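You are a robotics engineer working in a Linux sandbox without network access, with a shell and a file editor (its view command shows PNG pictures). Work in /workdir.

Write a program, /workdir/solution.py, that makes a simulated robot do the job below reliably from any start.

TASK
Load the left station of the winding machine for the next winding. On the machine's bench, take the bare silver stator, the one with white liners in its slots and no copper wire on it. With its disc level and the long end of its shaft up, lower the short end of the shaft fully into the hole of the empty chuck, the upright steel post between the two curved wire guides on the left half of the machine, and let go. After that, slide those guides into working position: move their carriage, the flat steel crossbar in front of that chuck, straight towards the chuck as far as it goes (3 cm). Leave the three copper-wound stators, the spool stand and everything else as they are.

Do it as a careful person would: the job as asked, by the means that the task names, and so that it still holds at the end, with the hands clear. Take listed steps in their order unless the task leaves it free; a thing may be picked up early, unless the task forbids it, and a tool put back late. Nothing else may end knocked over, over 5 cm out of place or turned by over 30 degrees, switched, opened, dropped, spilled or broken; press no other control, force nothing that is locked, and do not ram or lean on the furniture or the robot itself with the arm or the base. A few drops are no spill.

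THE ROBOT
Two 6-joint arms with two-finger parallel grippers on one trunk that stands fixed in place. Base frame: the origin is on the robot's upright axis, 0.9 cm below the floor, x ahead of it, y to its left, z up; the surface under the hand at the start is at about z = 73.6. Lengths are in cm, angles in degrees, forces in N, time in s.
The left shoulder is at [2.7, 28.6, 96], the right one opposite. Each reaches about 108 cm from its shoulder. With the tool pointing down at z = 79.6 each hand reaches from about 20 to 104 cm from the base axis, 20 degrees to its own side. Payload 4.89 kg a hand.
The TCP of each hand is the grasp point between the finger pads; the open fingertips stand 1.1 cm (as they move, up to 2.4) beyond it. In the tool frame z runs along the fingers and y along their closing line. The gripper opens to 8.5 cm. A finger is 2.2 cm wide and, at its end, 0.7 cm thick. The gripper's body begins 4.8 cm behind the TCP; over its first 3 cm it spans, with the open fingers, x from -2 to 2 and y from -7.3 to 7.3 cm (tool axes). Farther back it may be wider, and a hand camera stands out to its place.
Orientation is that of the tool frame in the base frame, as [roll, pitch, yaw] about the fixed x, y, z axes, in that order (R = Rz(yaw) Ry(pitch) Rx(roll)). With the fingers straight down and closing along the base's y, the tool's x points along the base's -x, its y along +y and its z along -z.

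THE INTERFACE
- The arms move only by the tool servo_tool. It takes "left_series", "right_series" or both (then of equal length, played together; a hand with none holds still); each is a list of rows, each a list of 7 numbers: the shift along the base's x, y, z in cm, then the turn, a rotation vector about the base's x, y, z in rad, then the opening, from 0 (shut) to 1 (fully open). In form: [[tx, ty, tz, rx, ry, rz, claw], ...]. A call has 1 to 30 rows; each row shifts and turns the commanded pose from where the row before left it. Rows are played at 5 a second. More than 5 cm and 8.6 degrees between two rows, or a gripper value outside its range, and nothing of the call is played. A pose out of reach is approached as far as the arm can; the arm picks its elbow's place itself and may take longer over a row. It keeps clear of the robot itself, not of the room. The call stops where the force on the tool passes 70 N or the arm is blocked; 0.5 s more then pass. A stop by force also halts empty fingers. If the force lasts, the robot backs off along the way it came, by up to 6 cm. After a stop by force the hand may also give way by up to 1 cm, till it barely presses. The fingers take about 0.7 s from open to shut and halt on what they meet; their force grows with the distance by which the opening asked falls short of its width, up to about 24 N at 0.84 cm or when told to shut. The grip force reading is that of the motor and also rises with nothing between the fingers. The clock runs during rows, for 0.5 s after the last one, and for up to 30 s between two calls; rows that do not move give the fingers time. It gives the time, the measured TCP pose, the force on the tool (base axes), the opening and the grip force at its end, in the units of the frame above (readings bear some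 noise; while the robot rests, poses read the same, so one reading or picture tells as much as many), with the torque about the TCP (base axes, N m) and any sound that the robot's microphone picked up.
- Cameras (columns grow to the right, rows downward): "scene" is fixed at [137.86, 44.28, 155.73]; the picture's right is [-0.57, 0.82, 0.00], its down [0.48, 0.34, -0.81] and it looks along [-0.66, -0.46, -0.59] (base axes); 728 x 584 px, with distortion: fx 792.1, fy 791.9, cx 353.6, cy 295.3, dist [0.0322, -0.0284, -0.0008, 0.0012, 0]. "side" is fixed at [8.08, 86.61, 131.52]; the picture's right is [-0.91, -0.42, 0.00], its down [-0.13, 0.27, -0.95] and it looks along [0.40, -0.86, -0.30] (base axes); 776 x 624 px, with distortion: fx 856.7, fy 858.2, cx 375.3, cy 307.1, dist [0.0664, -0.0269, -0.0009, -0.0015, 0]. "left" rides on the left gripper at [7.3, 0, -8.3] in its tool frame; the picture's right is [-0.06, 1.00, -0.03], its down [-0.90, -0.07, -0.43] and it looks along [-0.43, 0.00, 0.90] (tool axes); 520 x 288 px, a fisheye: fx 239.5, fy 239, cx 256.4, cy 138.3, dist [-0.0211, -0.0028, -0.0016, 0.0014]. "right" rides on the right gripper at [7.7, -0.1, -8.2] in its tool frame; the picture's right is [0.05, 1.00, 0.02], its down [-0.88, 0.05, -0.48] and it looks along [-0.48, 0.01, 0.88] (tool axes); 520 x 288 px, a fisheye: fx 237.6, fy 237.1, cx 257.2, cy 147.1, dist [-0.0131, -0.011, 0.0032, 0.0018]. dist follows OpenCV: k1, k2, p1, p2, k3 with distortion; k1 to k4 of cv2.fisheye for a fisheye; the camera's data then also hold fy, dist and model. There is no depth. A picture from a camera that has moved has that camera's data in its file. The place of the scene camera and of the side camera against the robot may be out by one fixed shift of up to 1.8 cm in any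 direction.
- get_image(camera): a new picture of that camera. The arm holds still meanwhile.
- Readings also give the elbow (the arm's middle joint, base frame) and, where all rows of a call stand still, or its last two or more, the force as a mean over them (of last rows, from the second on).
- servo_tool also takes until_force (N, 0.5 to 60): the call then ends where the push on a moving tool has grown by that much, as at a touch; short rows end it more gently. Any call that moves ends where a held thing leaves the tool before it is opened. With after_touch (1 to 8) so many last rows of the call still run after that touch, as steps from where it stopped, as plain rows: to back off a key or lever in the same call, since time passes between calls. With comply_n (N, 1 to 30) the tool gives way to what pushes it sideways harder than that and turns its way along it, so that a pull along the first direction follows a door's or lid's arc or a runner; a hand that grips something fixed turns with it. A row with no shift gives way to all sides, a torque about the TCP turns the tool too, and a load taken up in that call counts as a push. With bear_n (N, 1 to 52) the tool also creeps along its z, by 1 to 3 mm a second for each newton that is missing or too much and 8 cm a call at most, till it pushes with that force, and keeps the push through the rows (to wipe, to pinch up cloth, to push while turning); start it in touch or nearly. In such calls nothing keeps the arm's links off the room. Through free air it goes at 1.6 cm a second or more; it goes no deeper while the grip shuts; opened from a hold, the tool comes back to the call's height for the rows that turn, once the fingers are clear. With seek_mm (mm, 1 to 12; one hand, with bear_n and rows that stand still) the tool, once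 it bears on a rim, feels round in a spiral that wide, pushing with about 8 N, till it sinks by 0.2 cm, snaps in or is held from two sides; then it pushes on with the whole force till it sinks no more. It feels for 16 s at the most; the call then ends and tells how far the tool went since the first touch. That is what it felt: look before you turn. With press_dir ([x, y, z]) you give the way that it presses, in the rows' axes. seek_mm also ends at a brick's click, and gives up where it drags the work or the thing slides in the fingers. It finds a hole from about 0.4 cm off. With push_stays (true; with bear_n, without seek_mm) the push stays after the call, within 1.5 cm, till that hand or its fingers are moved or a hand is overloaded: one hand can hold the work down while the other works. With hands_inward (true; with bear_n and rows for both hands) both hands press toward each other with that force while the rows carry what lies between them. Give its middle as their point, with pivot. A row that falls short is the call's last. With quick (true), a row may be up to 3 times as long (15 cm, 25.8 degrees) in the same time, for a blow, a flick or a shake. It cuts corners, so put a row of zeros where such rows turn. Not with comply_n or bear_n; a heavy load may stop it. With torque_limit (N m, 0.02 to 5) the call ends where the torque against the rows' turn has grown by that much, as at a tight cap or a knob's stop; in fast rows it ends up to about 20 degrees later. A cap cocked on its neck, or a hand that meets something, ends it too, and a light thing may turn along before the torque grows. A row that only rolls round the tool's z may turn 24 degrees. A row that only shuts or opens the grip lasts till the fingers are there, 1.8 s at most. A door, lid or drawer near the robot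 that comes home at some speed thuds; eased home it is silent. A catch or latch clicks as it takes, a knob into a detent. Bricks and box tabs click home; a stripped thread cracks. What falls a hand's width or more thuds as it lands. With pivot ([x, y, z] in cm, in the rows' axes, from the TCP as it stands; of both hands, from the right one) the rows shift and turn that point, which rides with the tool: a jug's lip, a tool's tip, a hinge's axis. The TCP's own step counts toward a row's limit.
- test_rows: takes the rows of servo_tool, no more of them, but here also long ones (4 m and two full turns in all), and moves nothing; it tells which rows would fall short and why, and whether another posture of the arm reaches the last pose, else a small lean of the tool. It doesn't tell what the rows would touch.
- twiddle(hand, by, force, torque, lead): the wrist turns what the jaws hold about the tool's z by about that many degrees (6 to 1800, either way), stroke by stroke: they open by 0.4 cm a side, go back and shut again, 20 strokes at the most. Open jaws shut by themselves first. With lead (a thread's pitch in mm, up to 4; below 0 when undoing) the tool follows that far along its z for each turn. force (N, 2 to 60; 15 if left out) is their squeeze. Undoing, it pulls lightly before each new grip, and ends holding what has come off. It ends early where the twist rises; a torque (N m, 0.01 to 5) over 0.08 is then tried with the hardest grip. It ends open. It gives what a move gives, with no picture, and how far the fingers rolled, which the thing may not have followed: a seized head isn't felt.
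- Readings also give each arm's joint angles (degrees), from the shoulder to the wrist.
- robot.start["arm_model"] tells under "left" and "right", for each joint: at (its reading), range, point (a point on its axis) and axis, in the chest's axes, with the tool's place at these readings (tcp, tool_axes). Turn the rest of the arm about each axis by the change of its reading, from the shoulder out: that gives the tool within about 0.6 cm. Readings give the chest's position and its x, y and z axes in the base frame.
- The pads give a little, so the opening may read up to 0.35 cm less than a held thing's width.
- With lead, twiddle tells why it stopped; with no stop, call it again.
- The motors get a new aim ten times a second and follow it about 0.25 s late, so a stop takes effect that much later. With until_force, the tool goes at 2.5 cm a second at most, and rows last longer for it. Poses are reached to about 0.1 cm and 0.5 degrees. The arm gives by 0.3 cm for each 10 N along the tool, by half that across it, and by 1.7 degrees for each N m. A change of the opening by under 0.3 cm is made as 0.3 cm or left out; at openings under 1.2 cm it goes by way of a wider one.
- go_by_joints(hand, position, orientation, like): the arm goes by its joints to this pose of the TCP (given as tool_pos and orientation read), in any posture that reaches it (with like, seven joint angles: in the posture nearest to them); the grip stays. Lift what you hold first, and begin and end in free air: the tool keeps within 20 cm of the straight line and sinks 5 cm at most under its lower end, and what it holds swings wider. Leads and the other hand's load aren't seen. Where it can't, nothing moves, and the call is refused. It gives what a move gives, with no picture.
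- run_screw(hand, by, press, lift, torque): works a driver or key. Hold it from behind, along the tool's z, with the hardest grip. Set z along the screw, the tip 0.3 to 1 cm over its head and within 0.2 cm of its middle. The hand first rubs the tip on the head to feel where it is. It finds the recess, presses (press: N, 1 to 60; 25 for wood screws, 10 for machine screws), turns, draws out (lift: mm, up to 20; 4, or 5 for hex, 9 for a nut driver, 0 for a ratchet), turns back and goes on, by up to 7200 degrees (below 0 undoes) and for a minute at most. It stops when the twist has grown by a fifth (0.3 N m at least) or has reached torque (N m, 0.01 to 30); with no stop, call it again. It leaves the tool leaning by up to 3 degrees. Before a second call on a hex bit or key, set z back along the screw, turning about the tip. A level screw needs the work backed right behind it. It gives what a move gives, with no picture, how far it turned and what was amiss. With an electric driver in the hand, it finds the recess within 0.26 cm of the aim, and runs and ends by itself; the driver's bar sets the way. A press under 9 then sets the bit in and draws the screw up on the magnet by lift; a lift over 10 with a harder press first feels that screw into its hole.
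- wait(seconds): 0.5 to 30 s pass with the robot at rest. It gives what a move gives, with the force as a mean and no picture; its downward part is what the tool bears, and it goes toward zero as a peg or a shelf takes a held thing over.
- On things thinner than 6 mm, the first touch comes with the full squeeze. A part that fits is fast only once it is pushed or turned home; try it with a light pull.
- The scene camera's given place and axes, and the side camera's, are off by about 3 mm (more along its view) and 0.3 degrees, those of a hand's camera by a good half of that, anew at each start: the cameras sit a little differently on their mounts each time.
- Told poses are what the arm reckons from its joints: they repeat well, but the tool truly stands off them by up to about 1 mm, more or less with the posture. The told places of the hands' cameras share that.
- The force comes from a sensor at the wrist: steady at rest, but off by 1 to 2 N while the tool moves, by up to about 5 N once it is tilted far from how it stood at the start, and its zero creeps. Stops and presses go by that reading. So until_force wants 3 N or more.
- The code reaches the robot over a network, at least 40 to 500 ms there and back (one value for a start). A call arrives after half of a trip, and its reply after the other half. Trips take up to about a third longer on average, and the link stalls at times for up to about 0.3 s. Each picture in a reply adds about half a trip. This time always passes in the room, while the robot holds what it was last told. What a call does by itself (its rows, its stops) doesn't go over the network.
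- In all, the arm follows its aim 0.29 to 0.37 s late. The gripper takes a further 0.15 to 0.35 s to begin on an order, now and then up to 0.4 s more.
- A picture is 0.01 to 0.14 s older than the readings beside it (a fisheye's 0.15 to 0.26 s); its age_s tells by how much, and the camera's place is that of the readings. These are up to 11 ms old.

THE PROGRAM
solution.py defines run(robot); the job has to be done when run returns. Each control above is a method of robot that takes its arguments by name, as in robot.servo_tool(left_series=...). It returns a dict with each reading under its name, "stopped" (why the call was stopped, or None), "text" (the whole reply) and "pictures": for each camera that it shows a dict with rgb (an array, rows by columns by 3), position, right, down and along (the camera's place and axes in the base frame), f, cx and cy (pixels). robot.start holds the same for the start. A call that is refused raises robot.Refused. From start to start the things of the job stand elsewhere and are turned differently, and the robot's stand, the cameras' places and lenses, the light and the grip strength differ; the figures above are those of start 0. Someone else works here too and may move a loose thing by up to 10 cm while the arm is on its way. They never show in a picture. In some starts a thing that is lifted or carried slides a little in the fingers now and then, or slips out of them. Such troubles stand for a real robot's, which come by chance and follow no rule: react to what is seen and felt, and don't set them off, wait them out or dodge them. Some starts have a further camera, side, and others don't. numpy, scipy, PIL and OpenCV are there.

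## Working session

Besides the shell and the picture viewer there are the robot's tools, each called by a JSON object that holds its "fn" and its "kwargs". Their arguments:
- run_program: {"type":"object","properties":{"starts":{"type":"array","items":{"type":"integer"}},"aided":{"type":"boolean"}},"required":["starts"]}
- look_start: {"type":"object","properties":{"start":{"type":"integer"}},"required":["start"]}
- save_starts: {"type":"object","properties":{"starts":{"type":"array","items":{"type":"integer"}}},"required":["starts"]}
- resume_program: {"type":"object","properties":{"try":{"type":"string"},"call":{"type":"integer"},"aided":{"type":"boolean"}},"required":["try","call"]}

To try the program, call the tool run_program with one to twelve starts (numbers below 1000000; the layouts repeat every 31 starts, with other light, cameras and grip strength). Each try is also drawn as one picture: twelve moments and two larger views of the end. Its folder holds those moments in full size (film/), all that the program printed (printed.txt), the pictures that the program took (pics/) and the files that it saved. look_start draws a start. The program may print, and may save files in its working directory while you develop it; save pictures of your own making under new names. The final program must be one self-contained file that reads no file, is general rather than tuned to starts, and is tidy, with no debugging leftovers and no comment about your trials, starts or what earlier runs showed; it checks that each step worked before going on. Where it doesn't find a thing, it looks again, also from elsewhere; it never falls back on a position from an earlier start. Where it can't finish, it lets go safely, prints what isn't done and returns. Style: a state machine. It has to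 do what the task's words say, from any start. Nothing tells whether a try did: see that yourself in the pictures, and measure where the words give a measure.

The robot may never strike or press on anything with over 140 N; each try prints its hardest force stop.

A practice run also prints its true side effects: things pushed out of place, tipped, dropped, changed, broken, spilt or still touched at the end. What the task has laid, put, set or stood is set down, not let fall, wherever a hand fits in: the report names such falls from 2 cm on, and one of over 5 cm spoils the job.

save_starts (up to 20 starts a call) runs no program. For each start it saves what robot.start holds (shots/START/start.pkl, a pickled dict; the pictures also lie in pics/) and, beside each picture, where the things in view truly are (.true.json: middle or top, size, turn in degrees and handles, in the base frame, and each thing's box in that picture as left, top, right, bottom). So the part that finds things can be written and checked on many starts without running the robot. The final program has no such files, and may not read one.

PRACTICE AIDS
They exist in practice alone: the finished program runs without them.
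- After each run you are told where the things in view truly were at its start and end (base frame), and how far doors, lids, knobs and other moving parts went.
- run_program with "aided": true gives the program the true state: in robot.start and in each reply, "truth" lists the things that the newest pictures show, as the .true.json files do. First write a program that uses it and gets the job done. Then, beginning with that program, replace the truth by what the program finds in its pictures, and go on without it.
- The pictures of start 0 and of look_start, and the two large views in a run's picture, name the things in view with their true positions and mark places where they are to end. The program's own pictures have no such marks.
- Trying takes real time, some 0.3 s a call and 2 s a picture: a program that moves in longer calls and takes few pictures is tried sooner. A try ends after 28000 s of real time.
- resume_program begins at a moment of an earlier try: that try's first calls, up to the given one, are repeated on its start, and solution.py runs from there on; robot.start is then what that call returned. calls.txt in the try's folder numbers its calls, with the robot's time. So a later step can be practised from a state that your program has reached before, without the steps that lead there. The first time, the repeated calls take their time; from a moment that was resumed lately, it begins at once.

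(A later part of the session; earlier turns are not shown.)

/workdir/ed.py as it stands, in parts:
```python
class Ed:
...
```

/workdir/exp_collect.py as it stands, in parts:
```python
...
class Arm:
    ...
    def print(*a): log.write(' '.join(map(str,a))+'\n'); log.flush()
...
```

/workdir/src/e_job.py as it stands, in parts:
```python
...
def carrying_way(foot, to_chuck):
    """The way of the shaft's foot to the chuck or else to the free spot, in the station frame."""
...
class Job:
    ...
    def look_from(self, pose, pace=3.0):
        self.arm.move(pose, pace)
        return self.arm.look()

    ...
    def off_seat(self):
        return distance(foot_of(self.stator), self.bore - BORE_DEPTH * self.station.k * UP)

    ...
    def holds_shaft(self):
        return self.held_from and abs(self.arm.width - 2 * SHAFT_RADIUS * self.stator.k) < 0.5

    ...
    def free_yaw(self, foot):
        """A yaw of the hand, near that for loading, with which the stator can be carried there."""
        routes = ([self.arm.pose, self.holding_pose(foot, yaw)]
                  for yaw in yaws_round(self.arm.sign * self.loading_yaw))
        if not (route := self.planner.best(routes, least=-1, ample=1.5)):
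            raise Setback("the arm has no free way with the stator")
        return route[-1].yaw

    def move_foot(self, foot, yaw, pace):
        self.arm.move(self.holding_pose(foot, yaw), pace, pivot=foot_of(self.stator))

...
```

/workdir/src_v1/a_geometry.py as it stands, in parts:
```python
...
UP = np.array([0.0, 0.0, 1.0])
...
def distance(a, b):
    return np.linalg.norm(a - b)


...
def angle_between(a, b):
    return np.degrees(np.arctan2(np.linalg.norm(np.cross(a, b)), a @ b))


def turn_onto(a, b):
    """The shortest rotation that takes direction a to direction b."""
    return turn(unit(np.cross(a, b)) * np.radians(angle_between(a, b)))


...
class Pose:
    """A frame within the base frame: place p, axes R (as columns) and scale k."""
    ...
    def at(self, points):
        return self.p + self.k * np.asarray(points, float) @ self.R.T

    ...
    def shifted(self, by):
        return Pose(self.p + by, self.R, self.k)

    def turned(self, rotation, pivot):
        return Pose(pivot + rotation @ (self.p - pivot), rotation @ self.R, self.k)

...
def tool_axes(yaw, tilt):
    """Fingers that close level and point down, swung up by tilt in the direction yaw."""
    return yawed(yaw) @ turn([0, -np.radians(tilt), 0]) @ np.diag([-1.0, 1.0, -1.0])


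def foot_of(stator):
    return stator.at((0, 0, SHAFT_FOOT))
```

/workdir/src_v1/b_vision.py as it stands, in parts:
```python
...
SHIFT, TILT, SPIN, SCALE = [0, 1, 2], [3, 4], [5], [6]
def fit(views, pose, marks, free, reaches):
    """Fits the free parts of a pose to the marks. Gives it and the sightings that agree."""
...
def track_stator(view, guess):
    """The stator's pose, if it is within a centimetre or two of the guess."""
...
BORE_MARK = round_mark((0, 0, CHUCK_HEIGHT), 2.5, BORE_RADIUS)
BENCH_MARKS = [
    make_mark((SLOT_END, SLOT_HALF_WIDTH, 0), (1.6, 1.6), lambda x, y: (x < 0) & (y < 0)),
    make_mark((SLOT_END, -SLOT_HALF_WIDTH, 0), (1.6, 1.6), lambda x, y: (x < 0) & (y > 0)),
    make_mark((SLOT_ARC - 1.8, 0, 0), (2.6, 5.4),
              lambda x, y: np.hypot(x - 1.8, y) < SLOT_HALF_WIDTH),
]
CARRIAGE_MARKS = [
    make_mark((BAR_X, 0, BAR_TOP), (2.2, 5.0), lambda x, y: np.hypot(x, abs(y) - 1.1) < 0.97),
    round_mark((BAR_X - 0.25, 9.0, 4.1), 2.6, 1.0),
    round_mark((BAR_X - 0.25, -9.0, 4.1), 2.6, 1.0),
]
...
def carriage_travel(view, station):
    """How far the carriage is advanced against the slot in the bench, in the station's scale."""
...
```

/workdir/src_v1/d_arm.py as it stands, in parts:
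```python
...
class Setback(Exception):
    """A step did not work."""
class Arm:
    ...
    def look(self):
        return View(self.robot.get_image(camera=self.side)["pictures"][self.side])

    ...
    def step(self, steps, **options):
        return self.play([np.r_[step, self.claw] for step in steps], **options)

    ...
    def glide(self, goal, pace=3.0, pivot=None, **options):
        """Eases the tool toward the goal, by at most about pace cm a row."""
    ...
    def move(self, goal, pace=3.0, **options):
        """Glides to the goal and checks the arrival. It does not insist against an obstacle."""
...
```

{"fn": "run_program", "kwargs": {"starts": [10,11,18,6,13], "aided": true}}

```text
start 10: the program ran to its end; ended at 273 s after 131 calls; force stops 0; side effects: none; picture: runs/017_start10/film.png
truly, at the start (base frame, cm): bare lined stator middle [39.1, -10.5, 85.7], turned -78.0 degrees; left chuck bore top [96.1, -1.7, 83.9], turned -89.0 degrees; left wire guide carriage middle [92.2, -1.8, 85.4], slid to 0.0 (shut 0.0, open 3.1); wound stator middle [73.4, -7.7, 93.8], turned 132.0 degrees; left emergency stop head middle [67.8, 12.4, 81.6], turned to -0.0 degrees (shut 0.0, open 45.0); left pause button middle [64.9, 15.2, 80.1], slid to -0.0 (shut 0.0, open 0.4); left emergency stop middle [67.8, 12.4, 81.1], slid to -0.0 (shut 0.0, open 0.5); left start button middle [65.1, 9.2, 80.1], slid to -0.0 (shut 0.0, open 0.4); small green screwdriver middle [60.8, -26.3, 79.8], turned 57.0 degrees; cutting pliers handle middle [72.4, 10.4, 79.6], turned to -0.0 degrees (shut 0.0, open -28.0); grey spool stand middle [73.6, -10.5, 84.3], turned -89.0 degrees; cutting pliers middle [73.7, 8.5, 79.7], turned 37.0 degrees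; orange wedge dish middle [73.8, -27.1, 79.7], turned -89.0 degrees; long hex key middle [67.6, -38.4, 79.3], turned -141.0 degrees; slot liner middle [91.5, -22.2, 99.9], turned -75.0 degrees; right start button middle [65.4, -40.5, 80.1], slid to -0.0 (shut 0.0, open 0.4)
truly, at the end (base frame, cm): bare lined stator middle [96.1, -1.7, 90.6], turned 34.0 degrees; left wire guide carriage middle [95.3, -1.7, 85.4], slid to 3.12 (shut 0.0, open 3.1); wound stator middle [73.2, -7.9, 93.8], turned 123.0 degrees; left emergency stop head middle [67.8, 12.4, 81.6], turned to -0.0 degrees (shut 0.0, open 45.0); left emergency stop middle [67.8, 12.4, 81.1], slid to -0.0 (shut 0.0, open 0.5); cutting pliers middle [73.5, 8.7, 79.7], turned 37.0 degrees; cutting pliers handle middle [72.1, 10.5, 79.6], turned to -0.0 degrees (shut 0.0, open -28.0); left start button middle [65.1, 9.2, 80.1], slid to -0.0 (shut 0.0, open 0.4); left pause button middle [64.9, 15.2, 80.1], slid to -0.0 (shut 0.0, open 0.4); grey spool stand middle [73.5, -10.8, 84.3], turned -89.0 degrees; left chuck screw middle [93.7, -1.7, 85.1], turned to -0.0 degrees (shut 0.0, open 360.0); left chuck middle [96.0, -1.7, 84.4], turned to -0.0 degrees (shut 0.0, open 360.0); slot liner middle [91.5, -22.2, 99.9], turned -75.0 degrees; slot liner middle [94.1, -21.5, 99.9], turned -69.0 degrees; slot liner middle [96.6, -21.6, 99.9], turned -86.0 degrees; slot liner middle [99.3, -21.5, 99.9], turned -73.0 degrees
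truly, parts that move: left wire guide carriage slides from 0 (shut) to 31 (open) mm: 0 at the start, 0 to 31.2 on the way, 31.2 at the end; left emergency stop head turns from 0 (shut) to 45 (open) degrees: -0 at the start, -0 to -0 on the way, -0 at the end; left pause button slides from 0 (shut) to 4 (open) mm: -0 at the start, -0 to -0 on the way, -0 at the end; left emergency stop slides from 0 (shut) to 5 (open) mm: -0 at the start, -0 to -0 on the way, -0 at the end; left start button slides from 0 (shut) to 4 (open) mm: -0 at the start, -0 to -0 on the way, -0 at the end; cutting pliers handle turns from 0 (shut) to -28 (open) degrees: -0 at the start, -0 to -0 on the way, -0 at the end; right start button slides from 0 (shut) to 4 (open) mm: -0 at the start, -0 to -0 on the way, -0 at the end; left chuck screw turns from 0 (shut) to 360 (open) degrees: 0 at the start, 0 to 0 on the way, -0 at the end
Done.

start 11: the program ran to its end; ended at 295 s after 131 calls; force stops 0; side effects: none; picture: runs/017_start11/film.png
truly, at the start (base frame, cm): bare lined stator middle [46.2, -8.1, 81.1], turned -101.0 degrees; left chuck bore top [92.2, 4.2, 79.4], turned -88.0 degrees; left wire guide carriage middle [88.6, 4.0, 80.7], slid to 0.0 (shut 0.0, open 2.9); wound stator middle [71.2, -1.9, 88.6], turned 134.0 degrees; left pause button middle [62.8, 19.2, 75.8], slid to -0.0 (shut 0.0, open 0.4); left emergency stop head middle [65.5, 16.6, 77.2], turned to -0.0 degrees (shut 0.0, open 45.0); left emergency stop middle [65.5, 16.6, 76.8], slid to -0.0 (shut 0.0, open 0.5); small green screwdriver middle [63.3, -17.7, 75.6], turned 101.0 degrees; right start button middle [64.5, -32.7, 75.8], slid to -0.0 (shut 0.0, open 0.4);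 right emergency stop head middle [67.1, -35.3, 77.2], turned to -0.0 degrees (shut 0.0, open 45.0); slot liner middle [89.0, -19.5, 94.3], turned -92.0 degrees; rusty wound stator middle [72.9, -31.5, 80.7], turned -156.0 degrees; slot liner middle [89.5, -24.9, 94.3], turned -88.0 degrees; slot liner middle [88.5, -15.1, 94.3], turned -74.0 degrees; left start button middle [63.1, 13.6, 75.8], slid to -0.0 (shut 0.0, open 0.4); long hex key middle [69.5, -29.5, 75.1], turned -177.0 degrees
truly, at the end (base frame, cm): bare lined stator middle [92.3, 4.2, 85.6], turned -72.0 degrees; left chuck bore top [92.2, 4.2, 79.4], turned -88.0 degrees; left wire guide carriage middle [91.5, 4.1, 80.7], slid to 2.92 (shut 0.0, open 2.9); wound stator middle [71.2, -1.9, 88.6], turned 134.0 degrees; left emergency stop head middle [65.5, 16.6, 77.2], turned to -0.0 degrees (shut 0.0, open 45.0); left emergency stop middle [65.5, 16.6, 76.8], slid to -0.0 (shut 0.0, open 0.5); left start button middle [63.1, 13.6, 75.8], slid to -0.0 (shut 0.0, open 0.4); cutting pliers handle middle [66.5, 9.3, 75.4], turned to -0.0 degrees (shut 0.0, open -28.0); cutting pliers middle [66.6, 7.3, 75.4], turned 3.0 degrees; left pause button middle [62.8, 19.2, 75.8], slid to -0.0 (shut 0.0, open 0.4); grey spool stand middle [71.4, -4.6, 79.7], turned -88.0 degrees; left chuck screw middle [90.0, 4.1, 80.5], turned to 0.0 degrees (shut 0.0, open 360.0); left chuck middle [92.1, 4.2, 79.8], turned to 0.5 degrees (shut 0.0, open 360.0); slot liner middle [88.5, -15.1, 94.3], turned -74.0 degrees; slot liner middle [90.9, -14.5, 94.3], turned -68.0 degrees; slot liner middle [93.2, -14.4, 94.3], turned -85.0 degrees
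truly, parts that move: left wire guide carriage slides from 0 (shut) to 29 (open) mm: 0 at the start, 0 to 29.2 on the way, 29.2 at the end; left pause button slides from 0 (shut) to 4 (open) mm: -0 at the start, -0 to -0 on the way, -0 at the end; left emergency stop head turns from 0 (shut) to 45 (open) degrees: -0 at the start, -0 to -0 on the way, -0 at the end; left emergency stop slides from 0 (shut) to 5 (open) mm: -0 at the start, -0 to -0 on the way, -0 at the end; right start button slides from 0 (shut) to 4 (open) mm: -0 at the start, -0 to -0 on the way, -0 at the end; right emergency stop head turns from 0 (shut) to 45 (open) degrees: -0 at the start, -0 to -0 on the way, -0 at the end; left start button slides from 0 (shut) to 4 (open) mm: -0 at the start, -0 to -0 on the way, -0 at the end; cutting pliers handle turns from 0 (shut) to -28 (open) degrees: -0 at the start, -0 to -0 on the way, -0 at the end
Done.

start 18: the program ran to its end; ended at 339 s after 158 calls; force stops 0; side effects: none; picture: runs/017_start18/film.png
truly, at the start (base frame, cm): bare lined stator middle [47.1, -24.2, 79.0], turned -66.0 degrees; left chuck bore top [91.9, -7.9, 77.4], turned -96.0 degrees; left wire guide carriage middle [88.4, -7.5, 78.6], slid to 0.0 (shut 0.0, open 2.8); slot liner middle [84.9, -35.6, 92.1], turned -97.0 degrees; slot liner middle [85.1, -29.9, 92.1], turned -100.0 degrees; slot liner middle [84.7, -40.5, 92.1], turned -108.0 degrees; slot liner middle [85.3, -25.4, 92.1], turned -82.0 degrees; slot liner middle [87.3, -35.9, 92.1], turned -76.0 degrees; slot liner middle [87.6, -30.1, 92.1], turned -102.0 degrees; wound stator middle [70.8, -10.8, 86.3], turned 126.0 degrees; slot liner middle [87.1, -40.9, 92.1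], turned -81.0 degrees; slot liner middle [87.8, -25.1, 92.1], turned -76.0 degrees; slot liner clump middle [87.3, -38.9, 90.3], turned -93.0 degrees; slot liner clump middle [87.7, -28.3, 90.3], turned -93.0 degrees; slot liner middle [89.8, -36.1, 92.1], turned -100.0 degrees; slot liner middle [90.0, -30.2, 92.1], turned -108.0 degrees
truly, at the end (base frame, cm): bare lined stator middle [91.9, -7.8, 83.4], turned 44.0 degrees; left chuck bore top [91.9, -7.9, 77.4], turned -96.0 degrees; left wire guide carriage middle [91.2, -7.8, 78.6], slid to 2.84 (shut 0.0, open 2.8); wound stator middle [70.8, -10.8, 86.3], turned 126.0 degrees; left emergency stop head middle [67.8, 7.8, 75.2], turned to -0.0 degrees (shut 0.0, open 45.0); left emergency stop middle [67.8, 7.8, 74.8], slid to -0.0 (shut 0.0, open 0.5); cutting pliers middle [68.4, 1.0, 73.4], turned 21.0 degrees; cutting pliers handle middle [67.8, 2.8, 73.4], turned to -0.0 degrees (shut 0.0, open -28.0); left start button middle [65.1, 5.2, 73.9], slid to -0.0 (shut 0.0, open 0.4); left pause button middle [65.6, 10.7, 73.9], slid to -0.0 (shut 0.0, open 0.4); grey spool stand middle [70.7, -13.4, 77.6], turned -96.0 degrees; left chuck screw middle [89.8, -7.6, 78.4], turned to 0.0 degrees (shut 0.0, open 360.0); left chuck middle [91.8, -7.9, 77.7], turned to -0.0 degrees (shut 0.0, open 360.0); slot liner middle [85.3, -25.4, 92.1], turned -82.0 degrees; slot liner middle [87.8, -25.1, 92.1], turned -76.0 degrees; slot liner middle [90.2, -25.4, 92.1], turned -93.0 degrees
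truly, parts that move: left wire guide carriage slides from 0 (shut) to 28 (open) mm: 0 at the start, 0 to 28.4 on the way, 28.4 at the end; left pause button slides from 0 (shut) to 4 (open) mm: -0 at the start, -0 to -0 on the way, -0 at the end; left emergency stop head turns from 0 (shut) to 45 (open) degrees: -0 at the start, -0 to -0 on the way, -0 at the end; left emergency stop slides from 0 (shut) to 5 (open) mm: -0 at the start, -0 to -0 on the way, -0 at the end; left start button slides from 0 (shut) to 4 (open) mm: -0 at the start, -0 to -0 on the way, -0 at the end; cutting pliers handle turns from 0 (shut) to -28 (open) degrees: -0 at the start, -0 to -0 on the way, -0 at the end; left chuck screw turns from 0 (shut) to 360 (open) degrees: 0 at the start, 0 to 0 on the way, 0 at the end; left chuck turns from 0 (shut) to 360 (open) degrees: 0 at the start, 0 to 0 on the way, -0 at the end
Done.

start 6: the program ran to its end; ended at 352 s after 157 calls; force stops 0; side effects: none; picture: runs/017_start6/film.png
truly, at the start (base frame, cm): bare lined stator middle [45.2, -42.1, 77.7], turned -4.0 degrees; left chuck bore top [85.1, 3.4, 76.1], turned -88.0 degrees; left wire guide carriage middle [81.7, 3.2, 77.4], slid to 0.0 (shut 0.0, open 2.8); right emergency stop head middle [60.9, -34.6, 74.0], turned to -0.0 degrees (shut 0.0, open 45.0); rusty wound stator middle [66.5, -30.9, 77.4], turned -156.0 degrees; right emergency stop middle [60.9, -34.6, 73.6], slid to -0.0 (shut 0.0, open 0.5); right start button middle [58.4, -32.1, 72.7], slid to -0.0 (shut 0.0, open 0.4); slot liner middle [83.0, -29.1, 90.7], turned -100.0 degrees; right pause button middle [58.2, -37.5, 72.7], slid to -0.0 (shut 0.0, open 0.4); slot liner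 middle [82.5, -24.6, 90.7], turned -88.0 degrees; small green screwdriver middle [58.8, -19.2, 72.5], turned 90.0 degrees; long hex key middle [62.9, -28.1, 72.0], turned -171.0 degrees; slot liner middle [82.0, -19.4, 90.7], turned -92.0 degrees; slot liner middle [85.2, -29.1, 90.7], turned -73.0 degrees; slot liner middle [84.8, -24.6, 90.7], turned -68.0 degrees; slot liner clump middle [85.1, -27.3, 89.0], turned -85.0 degrees
truly, at the end (base frame, cm): bare lined stator middle [85.2, 3.4, 82.1], turned -26.0 degrees; left chuck bore top [85.1, 3.4, 76.1], turned -88.0 degrees; left wire guide carriage middle [84.5, 3.3, 77.4], slid to 2.81 (shut 0.0, open 2.8); wound stator middle [64.9, -2.5, 85.0], turned 134.0 degrees; left emergency stop head middle [59.4, 15.4, 74.0], turned to -0.0 degrees (shut 0.0, open 45.0); left emergency stop middle [59.4, 15.4, 73.6], slid to -0.0 (shut 0.0, open 0.5); left start button middle [57.1, 12.5, 72.7], slid to -0.0 (shut 0.0, open 0.4); cutting pliers middle [59.6, 8.5, 72.3], turned 44.0 degrees; cutting pliers handle middle [58.3, 10.0, 72.2], turned to -0.0 degrees (shut 0.0, open -28.0); left pause button middle [56.8, 17.9, 72.7], slid to -0.0 (shut 0.0, open 0.4); grey spool stand middle [65.1, -5.0, 76.4], turned -88.0 degrees; left chuck screw middle [83.0, 3.3, 77.2], turned to 0.0 degrees (shut 0.0, open 360.0); left chuck middle [85.1, 3.4, 76.5], turned to 0.0 degrees (shut 0.0, open 360.0); slot liner middle [81.6, -15.2, 90.7], turned -74.0 degrees; slot liner middle [83.8, -14.6, 90.7], turned -68.0 degrees; slot liner middle [86.1, -14.6, 90.7], turned -85.0 degrees
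truly, parts that move: left wire guide carriage slides from 0 (shut) to 28 (open) mm: 0 at the start, 0 to 28.1 on the way, 28.1 at the end; right emergency stop head turns from 0 (shut) to 45 (open) degrees: -0 at the start, -0 to -0 on the way, -0 at the end; right emergency stop slides from 0 (shut) to 5 (open) mm: -0 at the start, -0 to -0 on the way, -0 at the end; right start button slides from 0 (shut) to 4 (open) mm: -0 at the start, -0 to -0 on the way, -0 at the end; right pause button slides from 0 (shut) to 4 (open) mm: -0 at the start, -0 to -0 on the way, -0 at the end; left emergency stop head turns from 0 (shut) to 45 (open) degrees: -0 at the start, -0 to -0 on the way, -0 at the end; left emergency stop slides from 0 (shut) to 5 (open) mm: -0 at the start, -0 to -0 on the way, -0 at the end; left pause button slides from 0 (shut) to 4 (open) mm: -0 at the start, -0 to -0 on the way, -0 at the end
Done.

start 13: the program ran to its end; ended at 442 s after 199 calls; force stops 0; side effects: none; picture: runs/017_start13/film.png
truly, at the start (base frame, cm): bare lined stator middle [37.5, -15.6, 77.4], turned -149.0 degrees; left chuck bore top [89.1, -8.4, 75.8], turned -94.0 degrees; left wire guide carriage middle [85.6, -8.2, 77.1], slid to 0.0 (shut 0.0, open 2.8); wound stator middle [68.5, -12.0, 84.6], turned 128.0 degrees; slot liner middle [83.1, -35.8, 90.5], turned -95.0 degrees; slot liner middle [83.1, -30.1, 90.5], turned -98.0 degrees; slot liner middle [83.2, -25.7, 90.5], turned -80.0 degrees; slot liner middle [83.0, -40.5, 90.5], turned -106.0 degrees; slot liner middle [85.6, -30.2, 90.5], turned -100.0 degrees; rusty wound stator middle [67.1, -40.2, 77.1], turned -163.0 degrees; slot liner middle [85.5, -36.0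, 90.5], turned -75.0 degrees; small green screwdriver middle [55.4, -30.0, 72.2], turned 45.0 degrees; right emergency stop head middle [61.2, -43.2, 73.7], turned to -0.0 degrees (shut 0.0, open 45.0); slot liner middle [85.6, -25.3, 90.5], turned -74.0 degrees; slot liner middle [85.4, -40.8, 90.5], turned -79.0 degrees; right start button middle [59.0, -40.5, 72.4], slid to -0.0 (shut 0.0, open 0.4)
truly, at the end (base frame, cm): bare lined stator middle [89.1, -8.3, 81.8], turned -110.0 degrees; left chuck bore top [89.1, -8.4, 75.8], turned -94.0 degrees; left wire guide carriage middle [88.4, -8.3, 77.1], slid to 2.78 (shut 0.0, open 2.8); wound stator middle [68.5, -12.0, 84.6], turned 128.0 degrees; left emergency stop head middle [65.0, 6.2, 73.7], turned to -0.0 degrees (shut 0.0, open 45.0); left emergency stop middle [65.0, 6.2, 73.3], slid to -0.0 (shut 0.0, open 0.5); cutting pliers handle middle [68.6, -0.1, 72.0], turned to -0.0 degrees (shut 0.0, open -28.0); cutting pliers middle [68.5, -2.0, 72.0], turned -3.0 degrees; left start button middle [62.4, 3.6, 72.4], slid to -0.0 (shut 0.0, open 0.4); left pause button middle [62.7, 9.0, 72.4], slid to -0.0 (shut 0.0, open 0.4); grey spool stand middle [68.5, -14.5, 76.1], turned -94.0 degrees; left chuck screw middle [87.0, -8.2, 76.9], turned to 0.0 degrees (shut 0.0, open 360.0); left chuck middle [89.0, -8.4, 76.2], turned to 0.3 degrees (shut 0.0, open 360.0); slot liner middle [83.2, -25.7, 90.5], turned -80.0 degrees; slot liner middle [85.6, -25.3, 90.5], turned -74.0 degrees; slot liner middle [88.0, -25.5, 90.5], turned -91.0 degrees
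truly, parts that move: left wire guide carriage slides from 0 (shut) to 28 (open) mm: 0 at the start, 0 to 27.8 on the way, 27.8 at the end; right emergency stop head turns from 0 (shut) to 45 (open) degrees: -0 at the start, -0 to -0 on the way, -0 at the end; right start button slides from 0 (shut) to 4 (open) mm: -0 at the start, -0 to -0 on the way, -0 at the end; left pause button slides from 0 (shut) to 4 (open) mm: -0 at the start, -0 to -0 on the way, -0 at the end; left emergency stop head turns from 0 (shut) to 45 (open) degrees: -0 at the start, -0 to -0 on the way, -0 at the end; left emergency stop slides from 0 (shut) to 5 (open) mm: -0 at the start, -0 to -0 on the way, -0 at the end; left start button slides from 0 (shut) to 4 (open) mm: -0 at the start, -0 to -0 on the way, -0 at the end; cutting pliers handle turns from 0 (shut) to -28 (open) degrees: -0 at the start, -0 to -0 on the way, -0 at the end
Done.
```

```bash
cd /workdir && python summ.py 017; for s in 10 11 13 18 6; do python - <<E
import re,numpy as np
st=None;m={}
for l in open('runs/017_start$s/log.txt'):
    if l.startswith('STATE'): st=l.split()[1]
    g=re.search(r' F (\[.*?\])',l)
    if g: m[st]=max(m.get(st,0),round(float(np.linalg.norm(eval(g[1])))))
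print($s,{k:v for k,v in m.items() if v>19})
E
done
```

```text
start6 ^ rea CHANGE_HANDS mr loc mea rea loc mea rea gr su li BRING_TO_FREE_SPOT SET_DOWN RECOVER CHANGE_HANDS mr loc mea LOAD $ | tilt 35 lean 0.1 0.3 26.3 0.2 seat [-0.09  0.09 -2.44] seeks 1 slide 0.12 push [10.5] 25.0 travel -0.00 2.96
start10 ^ rea gr su li ca !the arm was stopped (TEST DROP)')! RECOVER loc mea rea gr su su su li ca ins rel cs $ | tilt 35 lean 0.1 26.4 seat [ 0.05  0.03 -2.79] seeks 0 slide 0.24 push [26.0] 45.0 travel 0.12 2.96
start11 ^ rea gr su li ca !the arm was stopped (TEST DROP)')! RECOVER loc mea rea gr su su li ca ins rel cs $ | tilt 35 lean 0.3 12.2 seat [ 0.03 -0.   -2.65] seeks 1 slide 0.25 push [20.6] 33.2 travel 0.03 2.94
start13 ^ rea loc mea rea gr su li ca !the arm was stopped (TEST DROP)')! RECOVER loc mea rea gr su li !the arm met an obstacle')! RECOVER BRING_TO_FREE_SPOT !the arm was stopped (stopped in row 9 (left hand): the held thing left the tool; the commanded pose is now the! RECOVER loc mea rea gr su li !the arm met an obstacle')! RECOVER BRING_TO_FREE_SPOT SET_DOWN RECOVER loc mea LOAD $ | tilt 35 lean 0.1 26.0 2.4 2.4 0.0 seat [-0.05  0.11 -2.43] seeks 1 slide 0.17 push [5.8] 18.1 travel 0.03 3.00
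start18 ^ rea loc mea rea gr su li ca !the arm was stopped (TEST DROP)')! RECOVER BRING_TO_FREE_SPOT !the arm met an obstacle')! RECOVER BRING_TO_FREE_SPOT !the arm met an obstacle')! RECOVER BRING_TO_FREE_SPOT SET_DOWN RECOVER loc mea LOAD $ | tilt 35 lean 0.3 26.1 26.3 seat [-0.01  0.03 -2.61] seeks 1 slide 0.37 push [8.6] 19.9 travel 0.32 3.00
10 {'push_carriage': 47}
11 {'stand_up': 22, 'push_carriage': 34}
13 {'lift_stator': 30, 'push_carriage': 21}
18 {'bring_to_free_spot': 38, 'push_carriage': 21}
6 {'push_carriage': 26}
```

```bash
cd /workdir && awk '/TEST DROP/{p=1} /STATE set_down/{p=0} p' runs/017_start13/log.txt | grep -v " pic " | cut -c1-150 | awk '/STATE grip_shaft/{q=1} /STATE locate_stator/{q=0} q'; echo ======; awk '/TEST DROP/{p=1} /STATE set_down/{p=0} p' runs/017_start18/log.txt | grep -v " pic " | cut -c1-150
```

```text
STATE grip_shaft
  #80 t187.8 8 [0. 0. 0.]  -> [81.13, -7.0, 80.26] F [1.5, 0.9, 1.3] w 1.28  
= check_hold foot [-7.83  1.   -0.46] lean 2.2 k 0.973 inhand [-0.01 -0.02 -0.02] 35.1 yaw -23 tobore [-7.59  1.42 -7.56] err [-0.04 -0.01  0.07]
STATE stand_up
  #82 t189.8 4 [ 0.36  0.01 -0.02] {'until_force': 12} -> [81.36, -6.99, 80.25] F [-2.2, -0.4, 1.0] w 1.28  
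= check_hold foot [-7.71  0.95 -0.43] lean 2.0 k 0.973 inhand [ 0.02 -0.04 -0.09] 33.4 yaw -23 tobore [-7.48  1.36 -7.53] err [-0.1  -0.02  0.1 ]
STATE lift_stator
  #84 t192.9 9 [ 0.32 -0.06  2.86]  -> [81.9, -7.1, 82.28] F [6.1, -1.8, -27.7] w 1.28  
EXC lift_stator Setback('the arm met an obstacle')
STATE recover
STATE bring_to_free_spot
  #85 t195.4 13 [-0.12  0.    7.34]  -> [81.71, -7.08, 89.51] F [1.6, 0.1, 1.0] w 0.0 stopped in row 9 (left hand): the held thing left the tool; the 
EXC bring_to_free_spot Setback('the arm was stopped (stopped in row 9 (left hand): the held thing left the tool; the commanded pose is now the measure
STATE recover
  #86 t197.8 5 [0. 0. 0.]  -> [81.68, -7.1, 89.52] F [1.6, -0.3, 1.5] w 2.6  
  #87 t200.5 9 [-4.97  0.54  7.  ]  -> [76.71, -6.55, 96.49] F [2.1, 0.1, 1.4] w 2.6  
  #88 t202.8 7 [-0.   -0.01  6.03]  -> [76.72, -6.55, 102.52] F [1.8, 0.1, 1.4] w 2.6  
  #89 t205.0 3 [0. 0. 0.]  -> [76.72, -6.55, 102.51] F [1.5, 0.1, 1.1] w 8.48  
STATE grip_shaft
  #104 t236.1 8 [0. 0. 0.]  -> [81.32, -6.71, 80.22] F [1.3, 0.0, 1.4] w 1.28  
= check_hold foot [-7.67  1.29 -0.51] lean 2.1 k 0.978 inhand [-0.03 -0.01 -0.06] 34.9 yaw -13 tobore [-7.42  1.7  -7.6 ] err [-0.06 -0.02  0.05]
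STATE stand_up
  #106 t238.2 4 [ 0.35 -0.01 -0.02] {'until_force': 12} -> [81.47, -6.74, 80.24] F [-5.7, 2.5, 1.3] w 1.28  
= check_hold foot [-7.58  1.27 -0.5 ] lean 2.0 k 0.978 inhand [ 0.01  0.01 -0.07] 32.9 yaw -13 tobore [-7.33  1.67 -7.59] err [ 0.04 -0.03  0.07]
STATE lift_stator
  #108 t241.2 9 [ 0.32 -0.03  2.93]  -> [82.19, -6.72, 82.41] F [3.4, 1.4, -30.2] w 1.24  
EXC lift_stator Setback('the arm met an obstacle')
STATE recover
STATE bring_to_free_spot
  #109 t244.1 10 [-0.06  0.04  7.34]  -> [82.03, -6.74, 90.47] F [1.3, 0.0, -13.9] w 1.24  
  #110 t245.6 3 [ 0.1   0.06 -0.72]  -> [82.15, -6.66, 89.74] F [1.3, 0.3, -12.8] w 1.24  
  #111 t249.1 13 [-4.89  4.4  -1.2 ]  -> [77.25, -2.27, 88.52] F [2.2, 0.1, -14.1] w 1.24  
  #112 t251.7 9 [-3.53  1.31 -5.35]  -> [73.66, -0.91, 83.31] F [2.3, 0.5, -12.2] w 1.24  
  #113 t254.6 10 [-7.17 -1.53 -0.14]  -> [66.55, -2.5, 83.15] F [2.2, 0.9, -13.2] w 1.24  
  #114 t258.0 13 [-9.46 -1.47  0.02]  -> [57.06, -3.99, 83.13] F [2.3, 0.6, -13.5] w 1.24  
  #115 t261.9 15 [-10.13  -5.68   0.04]  -> [46.95, -9.62, 83.17] F [1.8, 0.4, -13.3] w 1.24  
======
  #64 t148.4 11 [ 5.09 -1.73 -0.31]  -> [89.85, -7.3, 91.4] F [1.8, -1.8, 1.6] w 1.32 TEST DROP 
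EXC carry_stator Setback('the arm was stopped (TEST DROP)')
STATE recover
STATE bring_to_free_spot
  #65 t149.7 3 [ 0.02 -0.04  0.  ]  -> [89.87, -7.33, 91.4] F [3.0, -3.4, 2.4] w 1.32  
  #66 t152.1 8 [-5.12  1.68  0.28]  -> [84.86, -5.74, 91.24] F [1.8, -2.6, -13.1] w 1.32  
  #67 t154.9 10 [-5.21  4.59 -0.86]  -> [79.65, -1.19, 90.39] F [1.1, -2.2, -6.8] w 1.32  
  #68 t157.7 10 [-3.58  1.51 -5.51]  -> [76.07, 0.28, 85.82] F [2.5, -4.3, 5.5] w 1.32  
  #69 t159.2 4 [-0.    0.04 -0.94]  -> [76.07, 0.33, 85.82] F [1.8, -5.2, 20.8] w 1.32  
EXC bring_to_free_spot Setback('the arm met an obstacle')
STATE recover
STATE bring_to_free_spot
  #70 t160.6 3 [ 0.27 -0.12 -0.52]  -> [76.31, 0.29, 85.93] F [-4.3, -3.5, 31.8] w 1.35  
EXC bring_to_free_spot Setback('the arm met an obstacle')
STATE recover
STATE bring_to_free_spot
  #71 t162.0 3 [-0.   -0.07 -0.68]  -> [76.25, 0.14, 85.46] F [-7.4, -3.4, 37.3] w 1.41  
  #72 t163.3 3 [-0.18  0.18 -0.58]  -> [75.96, 0.37, 83.49] F [-4.4, -4.4, 12.6] w 1.2  
  #73 t164.9 4 [ 0.11 -0.05  1.39]  -> [76.16, 0.43, 83.76] F [0.3, 0.5, -5.4] w 1.05  
  #74 t166.4 4 [-0.09 -0.11  1.12]  -> [76.16, 0.22, 84.69] F [0.6, -2.3, -7.6] w 0.93  
  #75 t169.4 11 [-7.54 -1.22  0.19]  -> [68.64, -0.97, 84.95] F [2.3, -2.9, -7.8] w 0.93  
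  #76 t172.8 13 [-9.69 -1.32 -0.07]  -> [58.88, -2.32, 84.85] F [1.5, -2.3, -7.1] w 0.93  
  #77 t176.6 15 [-10.5   -5.49   0.03]  -> [48.39, -7.82, 84.88] F [0.8, -2.5, -7.7] w 0.93  
```

```bash
cd /workdir && cp -r src src_v2 && python - <<'E'
from ed import Ed
e=Ed('a_geometry.py')
e('DISC_RADIUS = 6.03\nDISC_THICKNESS = 1.65\n','')
e('''The left hand does the work and finds everything with its own camera. Lengths are in cm.
The shapes of the stator and the machine are nominal: their place, turn and scale are measured.
''','''The left hand does the work and finds everything with its own camera; the right hand only fetches
a stator that the left one cannot reach. The shapes of the stator and the machine are nominal:
their place, turn and scale are measured. Lengths are in cm.
''')
e=Ed('b_vision.py')
e('''    free = SHIFT + SPIN + SCALE
    pose, seen = fit(views, guess, [BORE_MARK] + BENCH_MARKS + CARRIAGE_MARKS, free, (1.2, 0.8, 0.5))
''','''    marks = [BORE_MARK] + BENCH_MARKS + CARRIAGE_MARKS
    pose, seen = fit(views, guess, marks, SHIFT + SPIN + SCALE, (1.2, 0.8, 0.5))
''')
e('all(np.linalg.norm(pose.p - o.p) > spacing for o in kept)','all(distance(pose.p, other.p) > spacing for other in kept)')
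e=Ed('d_arm.py')
e('''        return not self.step([np.r_[shift / count, 0, 0, 0]] * count + self.STILL, until_force=force)
''','''        steps = [np.r_[shift / count, 0, 0, 0]] * count
        return not self.step(steps + self.STILL, until_force=force)
''')
e('''        self.move(Pose((x, self.sign * y, self.TRAVEL_HEIGHT), tool_axes(self.sign * yaw, 0)), pace=4)
''','''        goal = Pose((x, self.sign * y, self.TRAVEL_HEIGHT), tool_axes(self.sign * yaw, 0))
        self.move(goal, pace=4)
''')
e=Ed('e_job.py')
e('"""Sights the bore with the hand much as it will be when loading, so camera errors cancel."""','"""Sights the bore with the hand much as when loading, so that camera errors cancel."""')
e('"""Stands a leaning stator on its foot, to hang straight. Where it catches, the hand rises."""','"""Stands a leaning stator upright on its foot. Where it catches, the hand rises."""')
e('''        upright = self.arm.pose.turned(turn_onto(self.stator.axis, UP), foot)
        stands = self.arm.glide(upright.shifted(-edge_drop * UP), pace=1, pivot=foot, until_force=12)
''','''        goal = self.arm.pose.turned(turn_onto(self.stator.axis, UP), foot).shifted(-edge_drop * UP)
        stands = self.arm.glide(goal, pace=1, pivot=foot, until_force=12)
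''')
e('''            view = self.look_from(Pose(self.station.at(place), tool_axes(self.station.yaw + yaw, 20)))
            if (travel := carriage_travel(view, self.station)) is not None:
''','''            pose = Pose(self.station.at(place), tool_axes(self.station.yaw + yaw, 20))
            if (travel := carriage_travel(self.look_from(pose), self.station)) is not None:
''')
e('''            if distance(foot_of(self.stator), foot) < 0.06 and angle_between(self.stator.axis, UP) < 0.5:
''','''            if distance(foot_of(self.stator), foot) < 0.06 and self.lean < 0.5:
''')
e('self.loaded = self.off_seat() < 0.4 and angle_between(stator.axis, UP) < 4','self.loaded = self.off_seat() < 0.4 and self.lean < 4')
e('''    @property
    def slide(self):
''','''    @property
    def lean(self):
        return angle_between(self.stator.axis, UP)

    @property
    def slide(self):
        """How far the shaft has slid down in the fingers."""
''')
e('''    def check_hold(self):
        """Measures how the stator sits in the fingers."""
        stator = self.holds_shaft() and track_stator(self.arm.look(), self.stator)
        if not stator:
            raise Setback("the stator is not in the fingers as it should be")
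        self.last_seen, self.held_from = stator, self.arm.pose
''','''    def see_hold(self):
        """Measures how the stator sits in the fingers. Tells whether it was seen there."""
        if stator := self.holds_shaft() and track_stator(self.arm.look(), self.stator):
            self.last_seen, self.held_from = stator, self.arm.pose
        return bool(stator)

    def check_hold(self):
        if not self.see_hold():
            raise Setback("the stator is not in the fingers as it should be")
''')
e('''        for foot in self.station.at(carrying_way(self.foot, to_chuck=False)):
            self.move_foot(foot, self.free_yaw(foot), pace=1.5)
''','''        self.see_hold()
        for foot in self.station.at(carrying_way(self.foot, to_chuck=False)):
            self.move_foot(foot, self.free_yaw(foot), pace=1.5)
            self.see_hold()
''')
E
python settest.py; ./build.sh final; awk 'length>100{print FILENAME": "FNR": "length}' solution.py; wc -l solution.py
python - <<'E'
import ast,re
src=open('/workdir/solution.py').read()
t=ast.parse(src)
names=set()
for n in ast.walk(t):
    if isinstance(n,(ast.FunctionDef,ast.ClassDef)): names.add(n.name)
    if isinstance(n,ast.Name) and isinstance(n.ctx,ast.Store): names.add(n.id)
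    if isinstance(n,ast.Attribute) and isinstance(n.ctx,ast.Store): names.add(n.attr)
print('used once:',[x for x in names if len(re.findall(r'\b'+x+r'\b',src))<2])
print(re.findall(r'.*(?:open\(|truth|DEBUG|print\().*',src))
E
```

```text
1079 solution.py
used once: []
['            print("Not done: the bare stator is not seated in the left chuck.")', '            print("Not done: the wire guides are not confirmed in working position.")', '        print("Done." if self.loaded and self.guides_home else f"Reason: {setbacks[-1]}.")', '                print(f"While letting go: {setback}.")']
```

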